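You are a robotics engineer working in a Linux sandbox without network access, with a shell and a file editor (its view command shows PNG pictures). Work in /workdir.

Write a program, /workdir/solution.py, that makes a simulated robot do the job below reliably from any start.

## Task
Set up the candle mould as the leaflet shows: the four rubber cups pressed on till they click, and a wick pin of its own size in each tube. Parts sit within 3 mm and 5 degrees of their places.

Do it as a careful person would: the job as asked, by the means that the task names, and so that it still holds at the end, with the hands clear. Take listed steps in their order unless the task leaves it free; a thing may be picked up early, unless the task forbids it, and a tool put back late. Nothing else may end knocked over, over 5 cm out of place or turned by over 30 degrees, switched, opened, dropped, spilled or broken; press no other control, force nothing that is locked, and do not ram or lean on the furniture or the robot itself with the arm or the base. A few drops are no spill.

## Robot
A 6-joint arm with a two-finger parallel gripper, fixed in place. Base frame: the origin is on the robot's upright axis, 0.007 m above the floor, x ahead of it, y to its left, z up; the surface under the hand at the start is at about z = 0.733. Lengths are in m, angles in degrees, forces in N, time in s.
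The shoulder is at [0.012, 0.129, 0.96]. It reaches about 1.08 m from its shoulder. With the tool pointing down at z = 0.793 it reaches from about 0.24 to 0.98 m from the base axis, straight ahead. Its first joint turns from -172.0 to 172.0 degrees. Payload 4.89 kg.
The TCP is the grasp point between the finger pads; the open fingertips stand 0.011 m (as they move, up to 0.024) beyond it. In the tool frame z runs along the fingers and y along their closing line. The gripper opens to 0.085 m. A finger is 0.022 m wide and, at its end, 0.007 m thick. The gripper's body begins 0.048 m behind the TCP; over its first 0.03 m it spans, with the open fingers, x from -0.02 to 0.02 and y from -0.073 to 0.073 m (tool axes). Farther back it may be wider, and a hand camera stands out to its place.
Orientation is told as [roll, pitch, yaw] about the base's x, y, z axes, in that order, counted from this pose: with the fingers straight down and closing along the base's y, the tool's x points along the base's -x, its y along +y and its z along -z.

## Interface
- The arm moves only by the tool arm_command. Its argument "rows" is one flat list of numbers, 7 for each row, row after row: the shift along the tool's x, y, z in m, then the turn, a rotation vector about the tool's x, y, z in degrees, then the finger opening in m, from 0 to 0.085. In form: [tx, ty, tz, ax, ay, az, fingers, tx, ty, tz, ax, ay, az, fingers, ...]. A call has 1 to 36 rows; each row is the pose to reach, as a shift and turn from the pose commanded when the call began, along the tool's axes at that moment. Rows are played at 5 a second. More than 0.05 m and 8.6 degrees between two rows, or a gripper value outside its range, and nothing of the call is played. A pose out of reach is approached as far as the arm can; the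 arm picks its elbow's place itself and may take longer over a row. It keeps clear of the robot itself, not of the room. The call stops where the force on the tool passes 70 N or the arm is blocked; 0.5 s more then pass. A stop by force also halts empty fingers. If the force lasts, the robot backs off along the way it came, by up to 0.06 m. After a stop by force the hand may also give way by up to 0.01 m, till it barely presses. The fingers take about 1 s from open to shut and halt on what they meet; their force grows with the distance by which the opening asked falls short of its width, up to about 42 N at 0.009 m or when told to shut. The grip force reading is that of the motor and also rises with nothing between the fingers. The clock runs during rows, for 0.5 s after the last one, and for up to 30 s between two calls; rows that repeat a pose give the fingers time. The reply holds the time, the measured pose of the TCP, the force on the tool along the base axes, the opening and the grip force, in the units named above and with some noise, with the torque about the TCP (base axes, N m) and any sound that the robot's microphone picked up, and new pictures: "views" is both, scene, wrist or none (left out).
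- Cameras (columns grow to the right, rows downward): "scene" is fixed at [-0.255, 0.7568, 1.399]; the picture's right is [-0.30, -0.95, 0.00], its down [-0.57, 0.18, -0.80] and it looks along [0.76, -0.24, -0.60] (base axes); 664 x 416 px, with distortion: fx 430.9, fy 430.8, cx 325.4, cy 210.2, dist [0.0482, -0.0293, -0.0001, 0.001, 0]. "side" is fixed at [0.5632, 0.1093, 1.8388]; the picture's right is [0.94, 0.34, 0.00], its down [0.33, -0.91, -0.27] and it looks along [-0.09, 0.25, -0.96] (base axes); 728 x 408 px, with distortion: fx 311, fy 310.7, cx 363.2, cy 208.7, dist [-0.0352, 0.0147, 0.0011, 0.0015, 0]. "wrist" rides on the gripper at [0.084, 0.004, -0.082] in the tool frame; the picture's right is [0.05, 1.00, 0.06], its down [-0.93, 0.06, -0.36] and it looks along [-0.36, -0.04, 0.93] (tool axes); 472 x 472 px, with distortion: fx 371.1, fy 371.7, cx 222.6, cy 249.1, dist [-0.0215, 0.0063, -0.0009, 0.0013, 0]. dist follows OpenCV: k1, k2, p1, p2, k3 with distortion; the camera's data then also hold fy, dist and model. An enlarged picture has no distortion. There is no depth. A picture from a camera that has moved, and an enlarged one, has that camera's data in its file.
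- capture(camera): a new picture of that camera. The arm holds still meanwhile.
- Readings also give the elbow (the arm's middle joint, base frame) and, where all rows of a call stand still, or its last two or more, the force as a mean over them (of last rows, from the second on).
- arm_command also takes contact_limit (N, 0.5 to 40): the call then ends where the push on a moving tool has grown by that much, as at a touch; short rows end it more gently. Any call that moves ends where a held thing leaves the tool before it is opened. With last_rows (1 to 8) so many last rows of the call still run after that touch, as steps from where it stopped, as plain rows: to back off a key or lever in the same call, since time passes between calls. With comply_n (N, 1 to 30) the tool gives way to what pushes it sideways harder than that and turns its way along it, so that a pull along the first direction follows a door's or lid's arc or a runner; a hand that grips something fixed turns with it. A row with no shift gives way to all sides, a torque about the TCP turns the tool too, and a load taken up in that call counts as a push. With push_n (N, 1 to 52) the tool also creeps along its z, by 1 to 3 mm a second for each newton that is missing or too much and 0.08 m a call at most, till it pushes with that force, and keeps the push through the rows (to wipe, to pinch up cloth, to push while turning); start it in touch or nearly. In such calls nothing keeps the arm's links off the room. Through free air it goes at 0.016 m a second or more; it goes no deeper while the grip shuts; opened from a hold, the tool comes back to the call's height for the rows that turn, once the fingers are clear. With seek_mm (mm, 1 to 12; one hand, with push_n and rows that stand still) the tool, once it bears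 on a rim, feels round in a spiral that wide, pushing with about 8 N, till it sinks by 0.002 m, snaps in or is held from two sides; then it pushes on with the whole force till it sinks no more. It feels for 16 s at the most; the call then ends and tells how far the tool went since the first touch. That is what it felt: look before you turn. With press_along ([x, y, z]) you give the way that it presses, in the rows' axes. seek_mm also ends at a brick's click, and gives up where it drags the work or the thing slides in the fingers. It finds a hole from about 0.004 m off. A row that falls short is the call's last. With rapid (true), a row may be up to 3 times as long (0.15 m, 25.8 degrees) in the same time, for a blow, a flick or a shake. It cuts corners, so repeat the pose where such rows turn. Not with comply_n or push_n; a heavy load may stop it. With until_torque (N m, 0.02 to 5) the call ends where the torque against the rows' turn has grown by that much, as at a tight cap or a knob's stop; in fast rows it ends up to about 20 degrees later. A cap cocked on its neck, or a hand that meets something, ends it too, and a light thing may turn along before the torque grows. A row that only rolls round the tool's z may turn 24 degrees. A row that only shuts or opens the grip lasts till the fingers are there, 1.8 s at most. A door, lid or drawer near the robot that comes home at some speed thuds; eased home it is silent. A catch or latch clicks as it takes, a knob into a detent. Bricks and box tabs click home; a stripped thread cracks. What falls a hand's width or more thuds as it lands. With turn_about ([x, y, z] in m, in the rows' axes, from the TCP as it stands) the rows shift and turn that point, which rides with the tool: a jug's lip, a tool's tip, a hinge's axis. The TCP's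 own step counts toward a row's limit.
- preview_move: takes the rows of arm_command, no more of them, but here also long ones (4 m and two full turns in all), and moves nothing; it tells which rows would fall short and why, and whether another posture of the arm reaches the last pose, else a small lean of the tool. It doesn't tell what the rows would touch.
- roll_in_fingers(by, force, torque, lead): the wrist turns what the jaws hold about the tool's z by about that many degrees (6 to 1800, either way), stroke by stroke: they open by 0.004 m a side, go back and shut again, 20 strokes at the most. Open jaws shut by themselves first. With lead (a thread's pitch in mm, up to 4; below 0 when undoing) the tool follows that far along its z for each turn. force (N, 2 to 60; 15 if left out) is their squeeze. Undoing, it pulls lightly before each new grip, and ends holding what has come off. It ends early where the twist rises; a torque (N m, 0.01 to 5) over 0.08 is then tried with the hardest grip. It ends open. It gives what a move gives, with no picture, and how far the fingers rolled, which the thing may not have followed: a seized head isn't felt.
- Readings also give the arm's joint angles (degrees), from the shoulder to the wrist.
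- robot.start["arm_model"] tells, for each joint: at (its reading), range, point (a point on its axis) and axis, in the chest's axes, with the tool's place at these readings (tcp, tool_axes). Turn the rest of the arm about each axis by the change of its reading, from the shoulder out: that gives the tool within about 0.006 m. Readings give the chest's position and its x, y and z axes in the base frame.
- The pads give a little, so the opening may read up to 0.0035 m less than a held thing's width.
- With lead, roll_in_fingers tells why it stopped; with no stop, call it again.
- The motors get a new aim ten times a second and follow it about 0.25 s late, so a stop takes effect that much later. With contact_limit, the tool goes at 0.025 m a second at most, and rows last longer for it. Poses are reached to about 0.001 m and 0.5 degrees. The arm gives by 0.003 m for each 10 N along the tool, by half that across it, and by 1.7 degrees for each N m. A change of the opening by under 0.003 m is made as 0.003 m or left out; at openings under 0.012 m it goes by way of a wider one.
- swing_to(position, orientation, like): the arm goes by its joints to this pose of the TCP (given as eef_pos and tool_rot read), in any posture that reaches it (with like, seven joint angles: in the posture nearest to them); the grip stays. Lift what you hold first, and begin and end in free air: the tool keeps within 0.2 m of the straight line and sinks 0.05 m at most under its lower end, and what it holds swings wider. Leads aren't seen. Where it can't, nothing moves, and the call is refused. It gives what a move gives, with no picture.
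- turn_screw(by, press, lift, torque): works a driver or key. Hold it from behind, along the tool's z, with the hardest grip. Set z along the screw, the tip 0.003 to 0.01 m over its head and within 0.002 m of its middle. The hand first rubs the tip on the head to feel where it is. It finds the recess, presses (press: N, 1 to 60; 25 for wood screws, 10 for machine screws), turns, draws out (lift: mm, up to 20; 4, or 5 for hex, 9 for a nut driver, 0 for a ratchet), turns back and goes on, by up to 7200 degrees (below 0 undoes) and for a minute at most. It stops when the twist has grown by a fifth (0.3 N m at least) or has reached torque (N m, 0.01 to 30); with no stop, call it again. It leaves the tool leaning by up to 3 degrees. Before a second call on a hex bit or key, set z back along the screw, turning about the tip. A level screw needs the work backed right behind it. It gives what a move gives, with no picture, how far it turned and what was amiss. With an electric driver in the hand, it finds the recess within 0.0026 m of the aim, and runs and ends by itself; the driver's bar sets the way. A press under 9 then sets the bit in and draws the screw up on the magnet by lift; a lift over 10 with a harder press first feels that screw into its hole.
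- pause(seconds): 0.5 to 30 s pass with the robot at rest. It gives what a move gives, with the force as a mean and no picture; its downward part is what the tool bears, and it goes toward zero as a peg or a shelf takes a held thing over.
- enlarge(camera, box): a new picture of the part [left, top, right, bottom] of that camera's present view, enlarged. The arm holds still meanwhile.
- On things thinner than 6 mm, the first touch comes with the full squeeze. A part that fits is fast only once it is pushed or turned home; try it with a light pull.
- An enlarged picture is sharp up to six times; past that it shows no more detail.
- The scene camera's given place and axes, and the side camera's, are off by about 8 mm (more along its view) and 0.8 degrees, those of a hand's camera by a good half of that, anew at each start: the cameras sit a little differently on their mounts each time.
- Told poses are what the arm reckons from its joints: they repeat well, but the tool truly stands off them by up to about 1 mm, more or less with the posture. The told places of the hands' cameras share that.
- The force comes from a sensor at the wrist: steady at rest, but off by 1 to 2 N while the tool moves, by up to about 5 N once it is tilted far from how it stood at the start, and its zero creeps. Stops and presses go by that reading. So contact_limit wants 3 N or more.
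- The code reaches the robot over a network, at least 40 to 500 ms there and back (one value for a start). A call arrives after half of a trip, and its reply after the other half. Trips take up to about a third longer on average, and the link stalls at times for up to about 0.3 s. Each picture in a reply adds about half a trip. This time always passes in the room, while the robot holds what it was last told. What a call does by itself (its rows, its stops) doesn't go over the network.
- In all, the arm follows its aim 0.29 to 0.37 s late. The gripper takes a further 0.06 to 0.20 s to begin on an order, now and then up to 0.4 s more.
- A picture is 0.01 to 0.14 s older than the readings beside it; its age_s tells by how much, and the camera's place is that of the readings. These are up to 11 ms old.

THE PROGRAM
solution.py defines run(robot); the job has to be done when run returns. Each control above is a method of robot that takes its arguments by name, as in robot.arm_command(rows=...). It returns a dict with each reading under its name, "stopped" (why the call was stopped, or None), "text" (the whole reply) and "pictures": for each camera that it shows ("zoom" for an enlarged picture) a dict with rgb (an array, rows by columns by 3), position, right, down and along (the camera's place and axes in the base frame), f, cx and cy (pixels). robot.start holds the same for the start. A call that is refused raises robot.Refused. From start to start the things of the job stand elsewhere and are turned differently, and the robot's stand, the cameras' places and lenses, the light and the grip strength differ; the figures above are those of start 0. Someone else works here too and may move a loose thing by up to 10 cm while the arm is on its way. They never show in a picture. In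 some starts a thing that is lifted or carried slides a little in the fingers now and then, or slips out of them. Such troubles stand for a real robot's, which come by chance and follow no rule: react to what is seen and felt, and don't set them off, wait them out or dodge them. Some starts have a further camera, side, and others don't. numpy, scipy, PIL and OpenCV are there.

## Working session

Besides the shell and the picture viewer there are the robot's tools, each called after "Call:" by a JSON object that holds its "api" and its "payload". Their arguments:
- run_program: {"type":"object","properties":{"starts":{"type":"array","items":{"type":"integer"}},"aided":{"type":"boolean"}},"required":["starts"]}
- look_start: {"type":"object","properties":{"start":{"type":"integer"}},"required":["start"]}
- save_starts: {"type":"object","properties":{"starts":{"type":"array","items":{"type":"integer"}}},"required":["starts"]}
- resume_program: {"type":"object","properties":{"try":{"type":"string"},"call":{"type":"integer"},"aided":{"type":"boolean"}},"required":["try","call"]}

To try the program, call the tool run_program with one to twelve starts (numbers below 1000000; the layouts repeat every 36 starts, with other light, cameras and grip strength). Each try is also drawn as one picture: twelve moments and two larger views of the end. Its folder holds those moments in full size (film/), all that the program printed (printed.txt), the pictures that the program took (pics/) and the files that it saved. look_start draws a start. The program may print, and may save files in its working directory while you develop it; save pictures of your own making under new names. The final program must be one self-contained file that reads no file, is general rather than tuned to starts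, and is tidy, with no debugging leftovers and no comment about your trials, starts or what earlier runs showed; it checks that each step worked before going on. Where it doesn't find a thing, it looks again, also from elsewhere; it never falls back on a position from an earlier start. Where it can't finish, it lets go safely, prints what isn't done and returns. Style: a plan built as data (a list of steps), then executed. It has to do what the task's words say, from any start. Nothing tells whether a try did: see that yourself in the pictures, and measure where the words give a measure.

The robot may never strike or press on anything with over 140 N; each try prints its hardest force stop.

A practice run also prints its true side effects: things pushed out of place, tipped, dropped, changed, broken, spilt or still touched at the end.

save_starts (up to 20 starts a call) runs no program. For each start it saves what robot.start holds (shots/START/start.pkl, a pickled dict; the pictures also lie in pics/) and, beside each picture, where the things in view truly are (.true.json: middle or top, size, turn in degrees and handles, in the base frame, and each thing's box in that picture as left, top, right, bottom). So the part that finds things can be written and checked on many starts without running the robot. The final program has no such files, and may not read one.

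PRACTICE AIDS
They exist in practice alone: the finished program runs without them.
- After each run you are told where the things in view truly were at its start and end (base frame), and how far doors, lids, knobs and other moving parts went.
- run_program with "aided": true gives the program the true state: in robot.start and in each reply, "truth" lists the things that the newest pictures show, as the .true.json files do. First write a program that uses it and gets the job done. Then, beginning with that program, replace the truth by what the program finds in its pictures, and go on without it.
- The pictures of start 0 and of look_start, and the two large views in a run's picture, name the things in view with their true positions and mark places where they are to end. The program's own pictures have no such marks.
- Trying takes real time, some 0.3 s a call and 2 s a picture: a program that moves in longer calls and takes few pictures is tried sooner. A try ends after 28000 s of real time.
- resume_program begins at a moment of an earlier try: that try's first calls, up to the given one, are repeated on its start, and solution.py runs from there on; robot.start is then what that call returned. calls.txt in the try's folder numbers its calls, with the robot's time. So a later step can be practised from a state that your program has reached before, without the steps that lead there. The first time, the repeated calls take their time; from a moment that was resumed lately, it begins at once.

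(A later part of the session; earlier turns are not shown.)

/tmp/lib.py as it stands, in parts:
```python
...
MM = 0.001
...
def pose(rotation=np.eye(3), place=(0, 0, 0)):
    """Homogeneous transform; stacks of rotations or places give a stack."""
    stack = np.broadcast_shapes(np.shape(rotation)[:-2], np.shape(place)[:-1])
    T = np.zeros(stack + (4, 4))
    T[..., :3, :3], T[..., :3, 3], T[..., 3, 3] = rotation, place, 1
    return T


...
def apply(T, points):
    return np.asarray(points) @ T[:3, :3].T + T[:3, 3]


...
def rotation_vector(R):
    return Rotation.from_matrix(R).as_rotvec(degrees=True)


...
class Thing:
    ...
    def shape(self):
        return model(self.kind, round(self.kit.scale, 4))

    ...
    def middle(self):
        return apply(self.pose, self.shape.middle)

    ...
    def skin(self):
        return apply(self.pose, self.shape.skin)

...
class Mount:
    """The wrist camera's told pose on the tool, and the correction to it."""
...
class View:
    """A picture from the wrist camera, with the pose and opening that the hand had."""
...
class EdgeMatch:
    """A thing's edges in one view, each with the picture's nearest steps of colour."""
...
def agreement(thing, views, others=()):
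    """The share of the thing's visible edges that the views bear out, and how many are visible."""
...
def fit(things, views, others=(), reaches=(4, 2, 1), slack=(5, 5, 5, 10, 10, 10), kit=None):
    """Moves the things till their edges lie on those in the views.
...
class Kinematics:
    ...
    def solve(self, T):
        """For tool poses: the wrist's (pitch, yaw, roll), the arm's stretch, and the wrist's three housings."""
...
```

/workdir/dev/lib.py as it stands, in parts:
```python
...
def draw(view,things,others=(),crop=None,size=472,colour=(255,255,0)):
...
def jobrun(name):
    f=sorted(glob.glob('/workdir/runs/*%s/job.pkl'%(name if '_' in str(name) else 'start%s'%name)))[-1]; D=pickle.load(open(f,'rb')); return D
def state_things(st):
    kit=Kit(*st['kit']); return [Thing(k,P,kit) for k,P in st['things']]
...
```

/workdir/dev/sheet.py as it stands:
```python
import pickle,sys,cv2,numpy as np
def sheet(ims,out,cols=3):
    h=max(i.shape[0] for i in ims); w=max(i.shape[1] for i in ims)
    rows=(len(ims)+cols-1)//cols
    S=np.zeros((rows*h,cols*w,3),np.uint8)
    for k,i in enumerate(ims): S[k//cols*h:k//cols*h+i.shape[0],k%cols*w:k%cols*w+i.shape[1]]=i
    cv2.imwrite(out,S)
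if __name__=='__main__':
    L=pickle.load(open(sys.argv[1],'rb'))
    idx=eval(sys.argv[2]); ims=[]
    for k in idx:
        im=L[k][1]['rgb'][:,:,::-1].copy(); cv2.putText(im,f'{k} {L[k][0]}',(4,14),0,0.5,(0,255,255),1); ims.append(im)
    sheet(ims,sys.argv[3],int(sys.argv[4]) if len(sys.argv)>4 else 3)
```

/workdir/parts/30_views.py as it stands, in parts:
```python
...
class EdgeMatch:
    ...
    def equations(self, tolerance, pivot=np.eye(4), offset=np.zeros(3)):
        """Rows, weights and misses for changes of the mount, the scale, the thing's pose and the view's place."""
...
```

```bash
cd /workdir && cat > dev/t31.py <<'E'
exec(open('dev/lib.py').read())
import re
def mk(D,n,m):
    d=D['shots'][n]; v=View.__new__(View); v.__dict__.update(d,rgb=cv2.imdecode(d['jpg'],1),mount=m,_tones={}); return v
TR={'032_start95':.764,'032_start96':.764,'032_start97':.760,'032_start98':.760,'033_start99':.753,'033_start100':.763,'033_start101':.761,'033_start130':.750,'036_start108':.748,'036_start109':.754,'036_start110':.758,'036_start111':.752}
if __name__=='__main__':
  for name in [f.split('/')[1] for f in sorted(glob.glob('runs/0[23]*/job.pkl'))]:
    if name[:3] in('026','029','034','035') or name<'023': continue
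    D=jobrun(name); st=[s for t,s in D['states'] if s][0]; T=state_things(st); m=Mount(st['told'],st['fix']); V=[mk(D,n,m) for n in range(7,10)]
    L=open('runs/%s/out.txt'%name).read(); sh=re.findall(r'inspect cup.*\n.*lower short (\S+)',L)
    print(name,(m.fix[:3,3]/MM).round(1),rotation_vector(m.fix[:3,:3]).round(2),'pads %.2f'%agreement(Thing('pads',V[0].tool,T[0].kit),V[:1])[0],'open %.1f'%(V[0].opening/MM),'dz %.1f'%((T[0].middle[2]-TR.get(name,np.nan))/MM),'short',*sh)
E
python dev/t31.py; python dev/t24.py 036_start108 2>&1 | head -4
```

```text
023_start66 [-3.2  1.8  1.2] [-0.19  0.27 -0.36] pads 0.88 open 85.1 dz nan short 2.9 3.0 2.9 3.1
023_start67 [-0.7  1.1  3.7] [-0.21  0.32 -0.38] pads 0.78 open 85.1 dz nan short 4.2 3.8 3.2 3.4
023_start68 [2.6 5.1 0.1] [ 0.26  0.21 -0.16] pads 0.90 open 85.1 dz nan short 2.0 2.3 2.2 2.3
023_start69 [ 1.5  4.  -6.1] [-0.04  0.27 -0.17] pads 0.87 open 85.3 dz nan short 3.1 2.7 2.5 3.3
024_start70 [ 3.3 -0.4  3.8] [0.48 0.27 0.2 ] pads 0.86 open 85.3 dz nan short 2.7 2.8 2.2 2.7
024_start71 [ 6.2  0.8 -6.4] [ 0.39  0.22 -0.27] pads 0.88 open 85.1 dz nan short 3.2 3.4 3.3 3.3
024_start72 [-1.3  4.9 -7.6] [0.05 0.21 0.17] pads 0.85 open 85.1 dz nan short 2.6 2.7 2.4 2.7
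024_start73 [1.3 4.3 9.3] [ 0.04 -0.16 -0.21] pads 0.89 open 85.1 dz nan short 2.8 2.4 2.2 2.7
025_start75 [ 1.3  2.1 -5.1] [-0.25  0.17  0.08] pads 0.74 open 85.2 dz nan short 2.7 3.1 2.3 2.5
025_start76 [ 5.  -3.  -8.8] [-0.66  0.07 -0.14] pads 0.88 open 85.1 dz nan short 3.2 3.1 3.1 3.1
025_start77 [-2.7 -2.9 -1.2] [0.04 0.04 0.46] pads 0.89 open 85.0 dz nan short 3.2 3.2 2.4 2.9
025_start78 [ 0.8  4.2 -0.5] [-0.28 -0.18  0.33] pads 0.89 open 85.2 dz nan short 2.8 2.7 2.9 2.6
027_start79 [ 3.8  1.3 -3.1] [-0.64  0.12  0.29] pads 0.86 open 85.3 dz nan short 3.4 3.6 3.6 3.6
027_start80 [ 2.7 -1.5 -9.8] [ 0.02 -0.09  0.  ] pads 0.86 open 85.3 dz nan short 3.6 3.2 3.5 2.9
027_start81 [-0.9 -0.6 -5.5] [-0.12  0.32  0.09] pads 0.90 open 85.3 dz nan short 3.3 3.7 3.7 3.0
027_start82 [-1.5 -2.6  3.9] [-0.14 -0.07  0.34] pads 0.84 open 85.2 dz nan short 2.6 2.6 2.3 2.3
028_start83 [ 4.5  0.8 -5.3] [-0.17 -0.03  0.52] pads 0.84 open 85.0 dz nan short 1.8 2.7 1.3 1.9
028_start84 [-0.2  0.3 -9. ] [-0.31 -0.49  0.35] pads 0.85 open 85.2 dz nan short 2.7 2.3 2.8 2.6
028_start85 [ 1.1 -2.1 -6.7] [0.12 0.09 0.13] pads 0.86 open 85.2 dz nan short 2.3 2.4 2.2 2.4
028_start86 [ 1.8  3.3 -2.1] [-0.2   0.43  0.83] pads 0.90 open 85.1 dz nan short 2.6 2.6 2.5 2.5
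030_start87 [-1.1  4.7  1.7] [ 0.65  0.13 -0.46] pads 0.86 open 85.3 dz nan short 3.1 3.1 3.4 2.7
030_start88 [-0.4  0.1 14.7] [ 0.2   0.09 -0.16] pads 0.91 open 85.1 dz nan short 2.7 3.1 2.2 3.5
030_start89 [0.2 0.4 5.9] [ 0.44  0.25 -0.13] pads 0.89 open 85.1 dz nan short 1.8 2.4 2.0 2.2
030_start90 [-0.5 -2.9 -2. ] [ 0.3  -0.31 -0.16] pads 0.92 open 85.1 dz nan short 2.6 3.0 2.3 1.9
031_start91 [ 2.7 -0.1 -4.5] [ 0.29  0.12 -0.65] pads 0.85 open 85.1 dz nan short 2.7 3.0 2.8 3.1
031_start92 [ 2.1 -0.  -4.2] [-0.39  0.25 -0.33] pads 0.88 open 85.1 dz nan short 1.5 2.2 2.5 1.9
031_start93 [  2.4   2.4 -12.5] [-0.13  0.11 -0.1 ] pads 0.82 open 85.2 dz nan short 2.3 2.5 2.5 2.8
031_start94 [-2.8  4.7 -4.3] [ 0.05 -0.4   0.08] pads 0.88 open 85.1 dz nan short 3.0 2.6 3.6 2.8
032_start95 [-0.8 -0.1 -9.9] [ 0.09 -0.29 -0.15] pads 0.83 open 85.3 dz -0.9 short 2.7 2.5 2.6 2.9
032_start96 [ 2.   4.  -3.1] [-0.03  0.42 -0.08] pads 0.88 open 85.1 dz 1.4 short 2.5 2.7 2.5 2.2
032_start97 [ 3.5  3.  -6.1] [-0.23 -0.2   0.19] pads 0.75 open 85.1 dz -2.2 short 3.9 3.9 4.0 3.9
032_start98 [-0.4  2.8  0.1] [ 0.09 -0.06 -0.21] pads 0.88 open 85.3 dz -0.3 short 2.6 3.2 2.6 2.3
033_start100 [-0.6  3.9  1.4] [-0.58 -0.38  0.29] pads 0.90 open 85.1 dz -0.9 short 3.0 2.9 3.2 3.0
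033_start101 [-0.7 -0.2 -2. ] [-0.2   0.18  0.6 ] pads 0.81 open 85.1 dz -1.2 short 2.6 2.7 2.4 2.8
033_start130 [ 2.7  1.1 -3.1] [-0.16  0.19 -0.46] pads 0.75 open 85.3 dz -1.8 short 4.5 4.6 4.2 3.7
033_start99 [2.3 1.1 4.4] [-0.13  0.24 -0.07] pads 0.90 open 85.1 dz -0.9 short 2.1 2.2 2.3 2.8
036_start108 [ 2.4  0.5 -8.6] [ 0.57 -0.46  0.49] pads 0.62 open 85.1 dz 1.0 short 0.1 0.3 0.8 0.0 0.2
036_start109 [-2.9  4.7 -2.5] [-0.24 -0.11  0.45] pads 0.85 open 85.1 dz -0.9 short 2.9 3.0 2.6 2.8
036_start110 [-3.2  1.4  6.5] [-0.32  0.19 -0.23] pads 0.89 open 85.1 dz -1.0 short 2.4 2.1 1.8 2.0
036_start111 [2.1 1.6 2.9] [-0.76 -0.78 -0.43] pads 0.91 open 85.3 dz -0.2 short 2.4 2.7 2.6 3.0
036_start108 [ 2.4  0.5 -8.6] [ 0.57 -0.46  0.49] scale 0.9583
  base 0.00 0.76 0.74 0.72 0.68 0.00 0.00 0.71 0.68 0.67 0.67 0.37 0.00 0.34  pads 0.62 0.75 0.73 0.72 0.64 0.60 0.69 z 0.7490
  again [ 2.5  0.5 -8.7] [ 0.56 -0.47  0.54] scale 0.9581
z 0.7491
```

```bash
cd /workdir && cat > dev/t32.py <<'E'
exec(open('dev/lib.py').read())
def mk(D,n,m):
    d=D['shots'][n]; v=View.__new__(View); v.__dict__.update(d,rgb=cv2.imdecode(d['jpg'],1),mount=m,_tones={}); return v
rows=[]
for name in ('036_start108','033_start130','036_start111'):
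    D=jobrun(name); st=[s for t,s in D['states'] if s][0]; T=state_things(st); m=Mount(st['told'],st['fix']); V=[mk(D,n,m) for n in range(10)]
    print(name,(st['told'][:3,3]/MM).round(1),D['start']['pictures']['wrist']['f'],V[0].f,V[0].rgb.shape)
    row=[]
    for v in (V[7],V[3]):
        v.rgb=(255*(v.rgb/255)**.6).astype(np.uint8)
        p=Thing('pads',v.tool,T[0].kit)
        for side in (-1,1):
            class C: skin=apply(v.tool,p.shape.skin[p.shape.skin[:,1]*side>0])
            row.append(draw(v,[p],crop=C,size=400))
    rows.append(np.hstack(row))
cv2.imwrite('v/x.png',np.vstack(rows))
E
python dev/t32.py
```

```text
036_start108 [ 82.5  -3.8 -78.9] 396.8 759.625 (907, 907, 3)
033_start130 [ 84.1   3.6 -80.3] 355.7 654.3 (909, 907, 3)
036_start111 [ 76.5  -3.3 -79.6] 325.7 603.5250000000001 (912, 906, 3)
```

View /workdir/v/x.png

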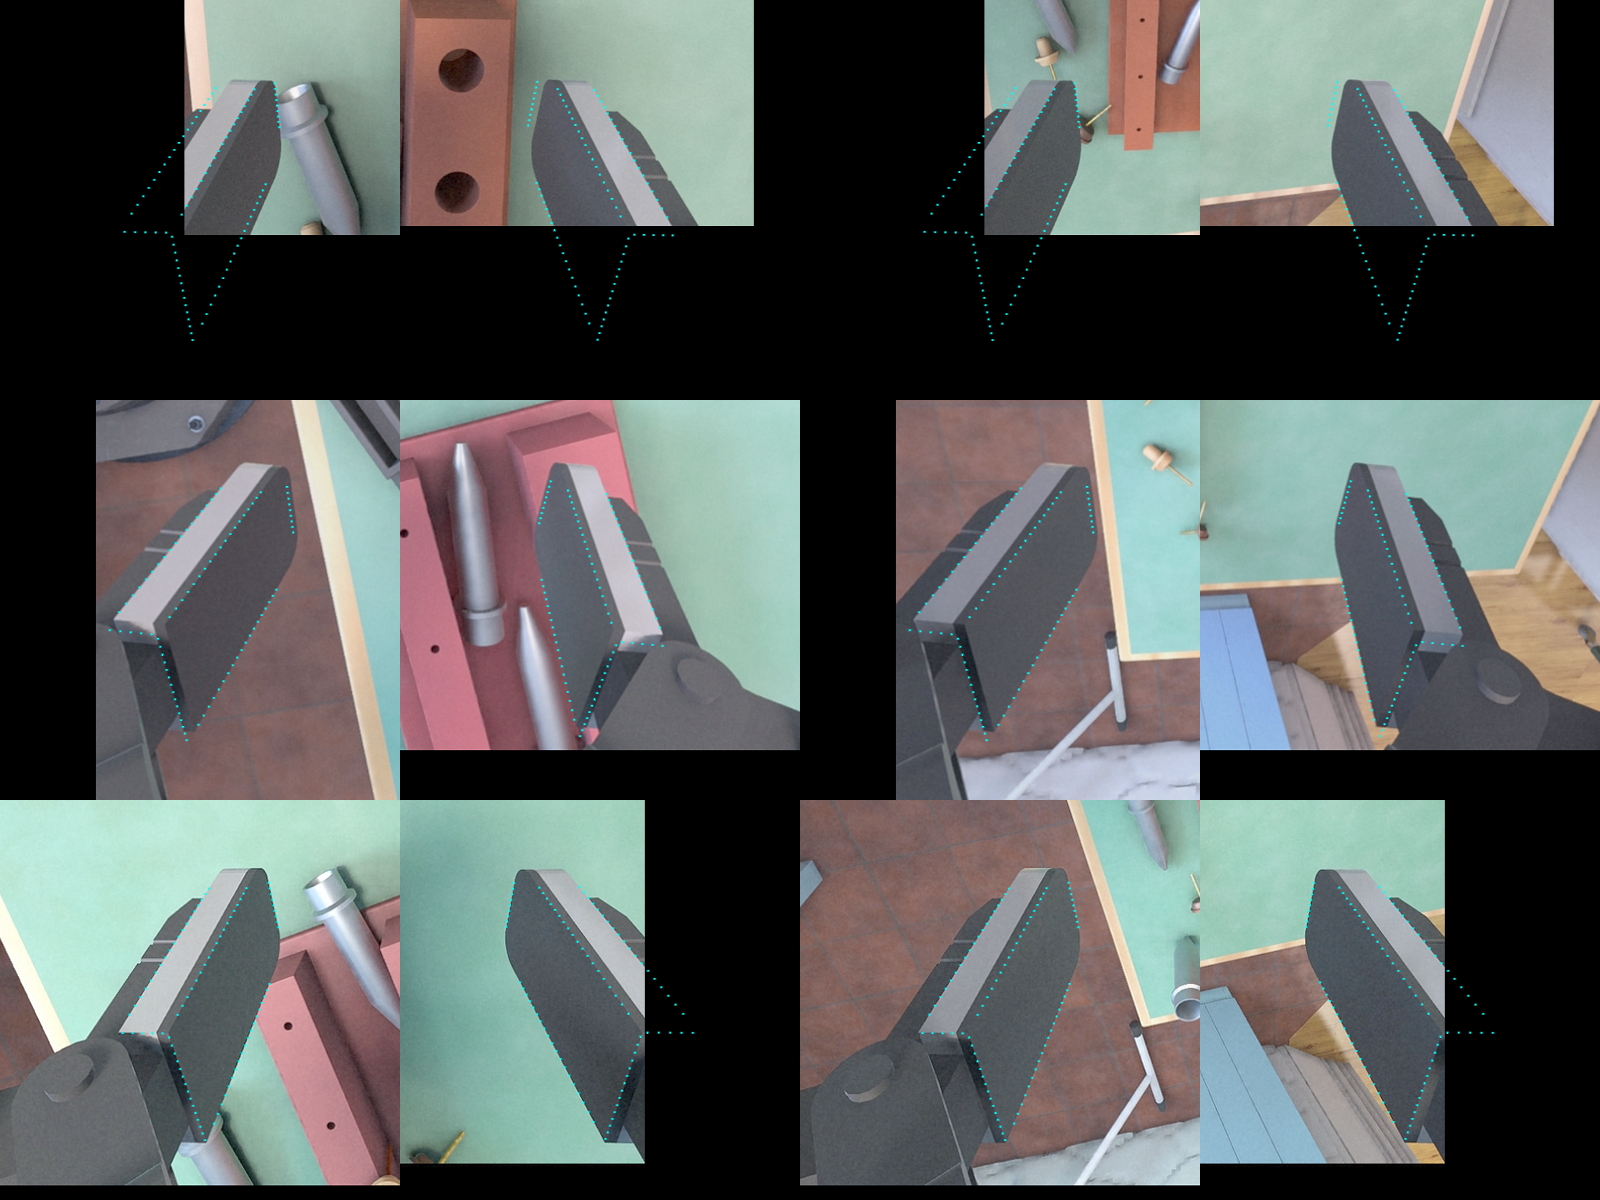

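```bash
cd /workdir && cat > dev/t33.py <<'E'
exec(open('dev/lib.py').read())
def mk(D,n,m):
    d=D['shots'][n]; v=View.__new__(View); v.__dict__.update(d,rgb=cv2.imdecode(d['jpg'],1),mount=m,_tones={}); return v
def padfit(V,kit,reaches,rot=.008):
    m=V[0].mount; spread=np.r_[4*MM,4*MM,8*MM,[rot]*3]; total=np.zeros(6)
    for reach in np.multiply(reaches,MM):
        M=[EdgeMatch(v,Thing('pads',v.tool,kit),(),reach) for v in V]
        for tol in reach*np.array([.9,.7,.5,.4]):
            A,b=np.eye(6),-total/spread
            for mm in M:
                rows,w,miss=mm.equations(tol); rows=rows[:,:6]*spread; A+=rows.T*w@rows; b+=rows.T*w@miss
            c=np.linalg.solve(A,b)*spread; total+=c; m.fix=m.fix@pose(Rotation.from_rotvec(c[3:]).as_matrix(),c[:3])
def show(tag): print(tag,(m.fix[:3,3]/MM).round(1),rotation_vector(m.fix[:3,:3]).round(2),'pads %.2f'%np.mean([agreement(Thing('pads',v.tool,kit),[v])[0] for v in V[5:]]),'base %.2f'%agreement(base,V)[0],'z %.4f sc %.4f'%(base.middle[2],kit.scale))
for name in sys.argv[1:]:
    D=jobrun(name); st=[s for t,s in D['states'] if s][0]; T=state_things(st); m=Mount(st['told'],st['fix']); V=[mk(D,n,m) for n in range(10)]; base=T[0]; kit=base.kit
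    show(name)
    padfit(V,kit,(4,3,2,1.5,1),1e-6); show('  pads shift')
    padfit(V,kit,(3,2,1.5,1)); show('  pads 6dof ')
    m.fix=st['fix']; padfit(V,kit,(4,3,2,1.5,1),1e-6)
    for pe in (.35,1):
        POSTURE_ERROR=pe*MM
        fit([base],V,(),(4,3,2,1.5,1),(5,5,5,.01,.01,3),kit=kit); show('  joint %.2f'%pe)
    POSTURE_ERROR=.35*MM
E
python dev/t33.py 036_start108 033_start130 032_start97 036_start111 025_start75 023_start67
```

```text
036_start108 [ 2.4  0.5 -8.6] [ 0.57 -0.46  0.49] pads 0.69 base 0.72 z 0.7490 sc 0.9583
  pads shift [ 2.4  0.2 -7.7] [ 0.57 -0.46  0.49] pads 0.65 base 0.71 z 0.7490 sc 0.9583
  pads 6dof  [ 4.5  2.  -8.5] [ 1.97 -1.49  0.87] pads 0.68 base 0.15 z 0.7490 sc 0.9583
  joint 0.35 [ 2.5  0.5 -8.6] [ 0.56 -0.47  0.53] pads 0.68 base 0.72 z 0.7491 sc 0.9581
  joint 1.00 [ 2.5  0.6 -8.8] [ 0.55 -0.44  0.51] pads 0.69 base 0.71 z 0.7493 sc 0.9581
033_start130 [ 2.7  1.1 -3.1] [-0.16  0.19 -0.46] pads 0.73 base 0.73 z 0.7482 sc 0.9653
  pads shift [ 2.7  1.  -3. ] [-0.16  0.19 -0.46] pads 0.74 base 0.73 z 0.7482 sc 0.9653
  pads 6dof  [ 2.6  1.  -2.9] [-0.08  0.04 -0.77] pads 0.75 base 0.60 z 0.7482 sc 0.9653
  joint 0.35 [ 2.7  1.  -3.1] [-0.17  0.2  -0.49] pads 0.74 base 0.73 z 0.7483 sc 0.9651
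  joint 1.00 [ 2.7  1.  -3.1] [-0.19  0.19 -0.44] pads 0.73 base 0.73 z 0.7484 sc 0.9645
032_start97 [ 3.5  3.  -6.1] [-0.23 -0.2   0.19] pads 0.75 base 0.71 z 0.7578 sc 0.9617
  pads shift [ 3.5  3.  -6.1] [-0.23 -0.2   0.19] pads 0.75 base 0.71 z 0.7578 sc 0.9617
  pads 6dof  [ 3.3  3.3 -6.2] [-0.07 -0.11  0.28] pads 0.76 base 0.63 z 0.7578 sc 0.9617
  joint 0.35 [ 3.3  3.2 -6.2] [-0.18 -0.17  0.05] pads 0.74 base 0.72 z 0.7576 sc 0.9622
  joint 1.00 [ 3.4  3.2 -6.1] [-0.17 -0.19  0.08] pads 0.75 base 0.72 z 0.7574 sc 0.9625
036_start111 [2.1 1.6 2.9] [-0.76 -0.78 -0.43] pads 0.89 base 0.76 z 0.7518 sc 0.9288
  pads shift [2.1 1.6 2.9] [-0.76 -0.78 -0.43] pads 0.89 base 0.76 z 0.7518 sc 0.9288
  pads 6dof  [1.8 1.6 2.9] [-0.75 -0.69 -0.55] pads 0.89 base 0.74 z 0.7518 sc 0.9288
  joint 0.35 [2.1 1.6 2.9] [-0.77 -0.77 -0.4 ] pads 0.89 base 0.76 z 0.7520 sc 0.9286
  joint 1.00 [2.1 1.6 2.9] [-0.75 -0.78 -0.44] pads 0.89 base 0.76 z 0.7519 sc 0.9286
025_start75 [ 1.3  2.1 -5.1] [-0.25  0.17  0.08] pads 0.85 base 0.73 z 0.7512 sc 0.9313
  pads shift [ 1.2  2.  -5. ] [-0.25  0.17  0.08] pads 0.85 base 0.73 z 0.7512 sc 0.9313
  pads 6dof  [ 1.1  2.1 -5.1] [-0.22  0.22  0.09] pads 0.85 base 0.72 z 0.7512 sc 0.9313
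  joint 0.35 [ 1.3  2.1 -5.1] [-0.24  0.17  0.08] pads 0.85 base 0.73 z 0.7512 sc 0.9312
  joint 1.00 [ 1.2  2.1 -5. ] [-0.22  0.16  0.03] pads 0.85 base 0.73 z 0.7511 sc 0.9311
023_start67 [-0.7  1.1  3.7] [-0.21  0.32 -0.38] pads 0.78 base 0.75 z 0.7601 sc 0.9586
  pads shift [-0.7  1.1  3.7] [-0.21  0.32 -0.38] pads 0.78 base 0.75 z 0.7601 sc 0.9586
  pads 6dof  [-0.4  1.1  3.7] [-0.16  0.36 -0.1 ] pads 0.79 base 0.64 z 0.7601 sc 0.9586
  joint 0.35 [-0.7  1.1  3.7] [-0.21  0.32 -0.37] pads 0.78 base 0.75 z 0.7602 sc 0.9583
  joint 1.00 [-0.7  1.   3.8] [-0.24  0.33 -0.34] pads 0.78 base 0.75 z 0.7604 sc 0.9580
```

```bash
cd /workdir && wc -l parts/*.py && cat parts/80_job.py
```

```text
   198 parts/10_geometry.py
   197 parts/20_kit.py
   253 parts/30_views.py
   373 parts/35_search.py
   175 parts/40_arm.py
    68 parts/50_room.py
   237 parts/60_grasps.py
   288 parts/70_bench.py
   451 parts/80_job.py
  2240 total
# ---------------------------------------------------------------- the job

class Seat(NamedTuple):
    """Where a part belongs: its kind and its place (mm) along the base."""
    kind: str
    x: float

    @property
    def family(self):
        return self.kind.split()[-1]


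class Manner(NamedTuple):
    """How a family of parts is handled.

    height (mm) and yaw: its pose on the base. entry: from how far above it is fitted. squeeze: how much
    less than its width the fingers are asked for. rests: the tilts at which it may be put down, best first.
    """
    height: float
    yaw: float
    entry: float
    squeeze: float
    rests: tuple


MANNERS = {
    "cup": Manner(12, 0, 0.026, 0.008, (0, 90, 180)),
    "upright": Manner(11.7, 90, 0.034, 0.009, (0, 90)),
    "rail": Manner(101.7, 0, 0.032, 0.009, (0,)),
    "stout tube": Manner(21.7, 0, 0.102, 0.005, (86.4,)),
    "slim tube": Manner(21.7, 0, 0.102, 0.005, (86.4,)),
    "stout pin": Manner(93.7, 0, 0.05, 0.005, (68.8, 124)),
    "slim pin": Manner(93.7, 0, 0.05, 0.005, (75.3, 110)),
}
# What a family goes onto or into, the height (mm) at which that guides it, and how far below that it ends.
GUIDES = {"rail": ("upright", 105, 15.5), "tube": ("rail", 12, 91.5), "pin": ("tube", 112, 40)}
ATTEMPTS, LIKE_SETBACKS = 24, 4
REGRASP_COST = 4


def slides():
    """How a part may have turned, and slid across and down, between the pads; the least first."""
    ways = np.array(list(product(range(-28, 29, 7), range(-15, 16, 5), range(-6, 25, 6))))
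    sizes = np.linalg.norm(ways / (30, 18, 27), axis=1)
    return np.array([pose(turn(Y, angle), (x * MM, 0, z * MM))
                     for angle, x, z in ways[np.argsort(sizes)[:np.sum(sizes < 1)]]])


class Job:
    """The steps that the plan is made of."""

    def __init__(self, robot):
        self.arm = Arm(robot)
        self.bench = Bench(self.arm)
        self.troubles = Setback, robot.Refused
        self.fitted, self.pressed, self.failed_picks = {}, None, []
        self.move = self.taken_from = None

    # Planning

    def seat_pose(self, seat):
        """The pose of a part in its seat, by the base alone."""
        base, manner = self.bench.mould[0], MANNERS[seat.kind]
        return pose(base.pose[:3, :3] @ turn(Z, manner.yaw), base.point(seat.x, 0, manner.height))

    def guides(self, seat):
        """The fitted parts that a part goes onto or into."""
        family = GUIDES[seat.family][0] if seat.family in GUIDES else None
        return [part for other, part in self.fitted.items()
                if other.family == family and (family != "tube" or other.x == seat.x)]

    def aim(self, seat):
        """The pose that a part is to get, by the parts that guide it."""
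        T, guides = self.seat_pose(seat), self.guides(seat)
        if guides:
            _, mouth, depth = GUIDES[seat.family]
            mouths = [guide.point(seat.x * guide.large, 0, mouth) for guide in guides]
            T[:3, 3] = np.mean(mouths, axis=0) - Z * depth * guides[0].shape.mm
            if seat.family == "rail":
                T[:3, :3] = frame(Z, mouths[1] - mouths[0])
        return T

    def off_seat(self, part, seat):
        return np.linalg.norm(part.middle[:2] - self.aim(seat)[:2, 3])

    def loose(self, kind):
        return [thing for thing in self.bench.others(*self.bench.mould) if thing.kind == kind]

    def plan_fitting(self, part, seat, others):
        """A way to take a part straight to its seat."""
        return plan_move(part, [self.aim(seat)], MANNERS[part.kind].entry, others, self.arm.kinematics,
                         self.failed_picks, fitting=True)

    def plan_aside(self, part, seat, others, spots, rests):
        """A way to put a part down on one of the spots, with the cost of getting it from there to its seat."""
        best, good_enough = Move(np.inf), 2 * REGRASP_COST
        for (rank, tilt), spot in product(enumerate(rests), spots):
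            goals = resting_poses(part, spot, tilt)
            while goals and best.cost > good_enough + 1.5 * rank * REGRASP_COST:
                move = plan_move(part, goals, APPROACH, others, self.arm.kinematics, self.failed_picks, fitting=False)
                if move.cost + (rank + 1) * REGRASP_COST + 2 >= best.cost:
                    break
                laid = part.at(move.goal)
                onward = self.plan_fitting(laid, seat, others).cost
                if onward == np.inf:
                    onward = self.plan_aside(laid, seat, others, [spot], rests[:rank]).cost
                best = min(best, move._replace(cost=move.cost + REGRASP_COST + onward), key=lambda move: move.cost)
                good_enough += best.cost < np.inf
                goals.pop(np.argmin([np.linalg.norm(nearest_spin(laid, goal) - laid.pose) for goal in goals]))
        return best

    def plan_detour(self, part, seat, obstacles=()):
        """A way to put a part down in the open, where it can be taken better."""
        return self.plan_aside(part, seat, [*self.bench.others(part), *obstacles], self.bench.free_spots(part, 4),
                               MANNERS[part.kind].rests)

    # Handling

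    def take(self, move, views):
        """Takes a part after a last look from above it, lifts it, and sees that it has come along."""
        arm, bench, part = self.arm, self.bench, move.thing
        arm.asked = move.opening
        self.failed_picks.append(part.pose @ move.grip)
        bench.go(shifted(part.pose @ move.grip, Z * APPROACH))
        close = arm.look_at(part.skin)
        settle(part, [*views, close], bench.things, 2)
        pick = part.pose @ move.grip
        if in_doubt(part, [close], bench.things):
            raise Setback(f"the {part.kind} is no longer where it was")
        arm.lower(pick, APPROACH)
        if arm.tool[2, 3] > pick[2, 3] + 1.5 * MM:
            arm.rise(APPROACH, 0.015)
            for other in bench.things:
                if other.kind in HOLDERS and other.distance([part.middle]) < 0.12:
                    bench.find_holder(other)
            raise Setback(f"the fingers met something beside the {part.kind}")
        arm.set_fingers(move.width - MANNERS[part.kind].squeeze, wait=1)
        bench.held, bench.in_hand, self.move, self.taken_from = part, inverse(move.grip), move, part.pose
        bench.in_hand[:3, 3] += apply(inverse(arm.tool), pick[:3, 3]) * (1, 0, 1)
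        if part.family == "tube" and angle_between(part.axis, Z) < 12:
            arm.rise(2 * APPROACH, 0.01, along=part.axis)
        else:
            arm.rise(APPROACH, 0.01)
        if not self.see_held(arm.look_at(self.held_part().skin)):
            if arm.gripping:
                arm.lower(pick, arm.tool[2, 3] - pick[2, 3])
            self.release()
            part.pose = pick @ inverse(move.grip)
            raise Setback(f"the {part.kind} didn't come with the hand")
        self.failed_picks = []

    def held_part(self):
        self.bench.held.pose = self.arm.tool @ self.bench.in_hand
        return self.bench.held

    def see_held(self, view):
        """Finds how the held part sits between the pads. Tells whether it is there."""
        part, tool = self.held_part(), self.arm.tool
        if not self.arm.gripping:
            return False
        downhill = np.degrees(np.arctan2(-tool[2, 0], -tool[2, 2]))
        others, pads = self.bench.others(part), tool @ pose(turn(Y, downhill), Z * 0.016)
        guess, along_pads = part.at(part.pose), np.cross(tool[:3, 1], part.axis)
        if part.kind == "cup" and np.linalg.norm(along_pads) > 0.5:
            guess = Thing("squeezed cup", pose(frame(part.axis, along_pads), part.pose[:3, 3]), part.kit)
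        slid, slack = pads @ slides() @ inverse(pads) @ guess.pose, np.array([0.2, 0.1, 0.2, 0.06, 0.6, 0.06])
        fit([guess], [view], others, (2, 1.5, 1), slack, pads)
        best_fit(guess, slid, [view], others, (5, 2.5, 1.5, 1), 3 * slack, pads)
        if in_doubt(guess, [view], others):
            return False
        part.pose = nearest_spin(part, guess.pose)
        self.bench.in_hand = inverse(tool) @ part.pose
        return True

    def carry(self, goal):
        """Brings the held part to a pose in free air."""
        for _ in range(3):
            if self.bench.travel(goal @ inverse(self.bench.in_hand)):
                return
            if not self.see_held(self.arm.look_at(self.held_part().skin)):
                break
        raise Setback(f"the {self.bench.held.kind} didn't get to its place")

    def release(self):
        """Opens the fingers a little and draws them straight up."""
        self.held_part()
        self.arm.set_fingers(self.move.width + self.move.hold.release * MM)
        self.bench.held = None
        self.arm.rise(APPROACH, 0.015)

    def lay_down(self, goal):
        self.carry(shifted(goal, Z * APPROACH))
        if not self.see_held(self.arm.look_at(self.held_part().skin)):
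            raise Setback(f"the {self.bench.held.kind} has slipped")
        self.arm.lower(shifted(goal, -Z * MM) @ inverse(self.bench.in_hand), APPROACH)
        self.release()

    def nudge(self, part):
        """Pushes a part a little way with the fingertips, so that it can be taken."""
        arm, stroke = self.arm, plan_nudge(part, self.bench.others(part), self.arm.kinematics)
        self.failed_picks = []
        if not stroke:
            raise Setback(f"the {part.kind} can't be taken where it lies")
        start, end = stroke
        arm.asked = SHUT
        self.bench.go(shifted(start, Z * APPROACH))
        if arm.lower(start, APPROACH):
            arm.play([*straight(start, end, 0.005), end], contact_limit=3)
            arm.play([*straight(arm.tool, start, 0.015), start])
        arm.rise(APPROACH, 0.015)

    def insert(self, seat, goal):
        """Brings the held part over its seat, lines it up by eye and lowers it by feel."""
        arm, bench, entry = self.arm, self.bench, MANNERS[seat.kind].entry
        peek = -0.08 * goal[:3, 1] * np.sign(goal[:3, 1] @ goal[:3, 3]) * (seat.kind == "rail")
        for _ in range(3):
            self.carry(shifted(goal, Z * entry + peek))
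            part, view = self.held_part(), arm.look_wide(sharp=True)
            if not self.see_held(view):
                raise Setback(f"the {part.kind} has slipped")
            if not bench.follow_mould([view], 5, goal[:3, 3]):
                self.let_go()
                bench.find_mould()
                raise Setback("the mould was moved")
            if seat.family == "pin" and in_doubt(self.guides(seat)[0], [view], bench.things):
                self.fit_anew(Seat(seat.kind.replace("pin", "tube"), seat.x))
                raise Setback("a tube was out of its seat")
            goal = nearest_spin(part, self.aim(seat))
            seated = goal @ inverse(bench.in_hand)
            if self.slide_home(seated, entry, 9 * MM if seat.kind == "cup" else 2.5 * MM):
                return
            arm.rise(seated[2, 3] + entry - arm.tool[2, 3], 0.01)
        raise Setback(f"the {seat.kind} didn't go in")

    def slide_home(self, seated, height, tolerance):
        arm = self.arm
        for _ in range(3):
            arm.lower(shifted(seated, -Z * 2 * MM), height + 2 * MM)
            stuck = arm.tool[2, 3] - seated[2, 3]
            if stuck < tolerance:
                return True
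            arm.press(8, seek_mm=3)
            seated[:2, 3], height = arm.tool[:2, 3], arm.tool[2, 3] - seated[2, 3]
            if height < tolerance or height > stuck - 3 * MM:
                return height < tolerance
        return False

    def press_home(self, cup):
        """Presses a cup that stands on its stud with the fingertips, harder and harder till it clicks."""
        arm, R = self.arm, (self.move.goal @ self.move.grip)[:3, :3]
        arm.asked = 0.012
        tips = R @ (-np.clip(R[2, 0] * 0.12, -0.01, 0.01), 0, tip_reach(arm.asked))
        touch = pose(R, cup.point(0, 0, 13) - tips)
        self.bench.go(shifted(touch, Z * 0.025))
        if arm.lower(touch, 0.025) and arm.force[2] < 2:
            raise Setback("the fingers missed the cup")
        for force in (14, 26, 38, 46, 52):
            arm.press(force, seconds=1.6)
            if arm.clicked:
                break
        self.pressed = cup
        arm.rise(APPROACH, 0.01)

    def in_place(self, part, seat):
        """Whether a part, as last seen, is in its seat, going by its guides or by the base."""
        poses = (nearest_spin(part, T) for T in (self.aim(seat), self.seat_pose(seat)))
        wanted = min(map(part.at, poses), key=lambda there: np.linalg.norm(part.middle - there.middle))
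        shift = part.middle - wanted.middle
        if part.kind == "cup":
            return np.linalg.norm(shift) < 3 * MM and (self.arm.clicked or shift[2] < 0.8 * MM)
        angle = np.linalg.norm(rotation_vector(wanted.pose[:3, :3].T @ part.pose[:3, :3]))
        return np.linalg.norm(shift) < 2.7 * MM and angle < 4

    def let_go(self):
        """Frees the hand without dropping anything."""
        arm, bench = self.arm, self.bench
        if not bench.held:
            return
        part = self.held_part()
        arm.set_fingers(self.move.width - 0.009)
        if not arm.gripping:
            bench.held = None
            bench.lose(part)
            return
        spot = bench.free_spots(part, 1)[0]
        lying = part.at(pose(turn(Z, bearing(spot) - bearing(self.taken_from[:3, 3]))) @ self.taken_from)
        goal = shifted(lying.pose, spot - (*lying.middle[:2], lying.skin[:, 2].min()))
        goal = (self.taken_from if part.large else goal) @ inverse(bench.in_hand)
        bench.go(shifted(goal, Z * APPROACH))
        arm.lower(goal, APPROACH)
        self.release()

    # Attempts

    def persist(self, attempt, *arguments):
        """Repeats an attempt till it tells that the work is done."""
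        setbacks = Counter()
        for _ in range(ATTEMPTS):
            try:
                self.let_go()
                if attempt(*arguments):
                    return
            except self.troubles as setback:
                setbacks[str(setback)] += 1
                if setbacks[str(setback)] > LIKE_SETBACKS:
                    raise DeadEnd(setback) from setback
        raise DeadEnd("it took too many attempts")

    def try_to_fit(self, seat):
        """Looks at a part for the seat and does the next thing that it needs. Tells whether it sits there."""
        bench = self.bench
        if not self.loose(seat.kind):
            bench.look_everywhere()
            if not self.loose(seat.kind):
                raise Setback(f"no {seat.kind} was found")
        part = min(self.loose(seat.kind), key=lambda part: -1 if self.off_seat(part, seat) < 0.03
                   else self.plan_fitting(part, seat, bench.others(part)).cost)
        views = bench.inspect(part)
        if not views:
            bench.lose(part)
            return False
        if part.kind == "cup" and part is not self.pressed and self.off_seat(part, seat) < 2 * MM:
            self.press_home(part)
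            part.pose = self.aim(seat)
            return False
        if self.in_place(part, seat):
            part.pose = nearest_spin(part.at(self.seat_pose(seat)), part.pose)
            self.fitted[seat] = part
            bench.mould.append(part)
            return True
        self.pressed, self.arm.clicked = None, False
        direct = self.plan_fitting(part, seat, bench.others(part))
        aside = self.plan_detour(part, seat) if direct.cost > 1.5 * REGRASP_COST else direct
        if not (aside.thing or direct.thing) or len(self.failed_picks) > 2:
            self.nudge(part)
        elif aside.cost < direct.cost:
            self.take(aside, views)
            self.lay_down(aside.goal)
        else:
            self.take(direct, views)
            self.insert(seat, direct.goal)
            self.release()
            part.pose = nearest_spin(part, self.aim(seat))
        return False

    def hinders(self, part, seat):
        """Whether a part lies on or against the base, or so near that the frame would keep the hand from it."""
        base = self.bench.mould[0]
        gap = base.shape.distance(apply(inverse(base.pose), part.skin) * (1, 1, 0)).min()
        if not 0.004 < gap < 0.08:
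            return gap < 0.08
        ahead = [Thing(later.kind, self.seat_pose(later), part.kit) for later in FRAME]
        if self.plan_fitting(part, seat, self.bench.others(part) + ahead).cost < 1.5 * REGRASP_COST:
            return False
        return self.plan_detour(part, seat, ahead).cost > self.plan_detour(part, seat).cost + 3

    def try_to_clear(self):
        """Moves one part away that is in the way of the frame. Tells whether there was none left to move."""
        bench = self.bench
        seats = {seat.kind: seat for seat in FILLING if seat not in self.fitted}
        for part in [part for kind in seats for part in self.loose(kind)]:
            if self.hinders(part, seats[part.kind]):
                views = bench.inspect(part)
                if not views:
                    bench.lose(part)
                    return False
                move = self.plan_detour(part, seats[part.kind])
                if move.thing:
                    self.take(move, views)
                    self.lay_down(move.goal)
                    return False
        return True

    def fit_anew(self, seat):
        """Fits a part again that may have left its seat. A tube's pin is laid aside meanwhile."""
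        riders = [other for other in self.fitted if seat.family == "tube" and self.guides(other) == [self.fitted[seat]]]
        for rider in riders:
            self.bench.mould.remove(self.fitted.pop(rider))
            self.clear_base()
        self.bench.mould.remove(self.fitted.pop(seat))
        for empty in (seat, *riders):
            self.fit_part(empty)

    def try_to_check(self):
        """Looks over the mould, and closely at what seems amiss. Tells whether nothing had to be fitted anew."""
        bench, views = self.bench, self.bench.find_mould()
        for seat in FRAME + FILLING:
            part = self.fitted[seat]
            seen, others = part.at(part.pose), bench.others(part)
            settle(seen, views, others, 2)
            fine = self.in_place(seen, seat) and not in_doubt(seen, views, others)
            if not (fine or bench.inspect(part) and self.in_place(part, seat)):
                if seat in FRAME:
                    raise Setback(f"the {seat.kind} doesn't show in its place")
                self.fit_anew(seat)
                return False
        return True

    # The steps

    def survey(self):
        self.persist(self.bench.survey)

    def clear_base(self):
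        self.persist(self.try_to_clear)

    def fit_part(self, seat):
        self.persist(self.try_to_fit, seat)

    def check_mould(self):
        self.persist(self.try_to_check)

    def give_up(self):
        """Puts down what the hand holds and draws it clear."""
        with suppress(DeadEnd):
            self.persist(lambda: True)
        with suppress(*self.troubles):
            self.arm.rise(0.08, 0.02)


# ---------------------------------------------------------------- the plan

class Step(NamedTuple):
    title: str
    action: Callable
    arguments: tuple = ()


SIZES = {-29: "stout", 29: "stout", -81: "slim", 81: "slim"}
FRAME = [*(Seat("upright", x) for x in SOCKETS), Seat("rail", 0)]
FILLING = [Seat(f"{size} {family}", x) for family in ("tube", "pin") for x, size in SIZES.items()]
SEATS = [*(Seat("cup", x) for x in STUDS), *FRAME, *FILLING]
PLAN = [
    Step("find the base and the parts", Job.survey),
    Step("move parts away that lie on or against the base", Job.clear_base),
    *(Step(f"fit the {seat.kind} at {seat.x:+d} mm", Job.fit_part, (seat,)) for seat in SEATS),
    Step("check the finished mould", Job.check_mould),
]


def run(robot):
    """Carries out the plan, and tells what is left undone if a step fails for good."""
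    job = Job(robot)
    for number, step in enumerate(PLAN):
        try:
            step.action(job, *step.arguments)
        except DeadEnd as trouble:
            job.give_up()
            print(f"Stopped, as {trouble}. Not done: {'; '.join(step.title for step in PLAN[number:])}.")
            return
    print("The candle mould is set up.")
```

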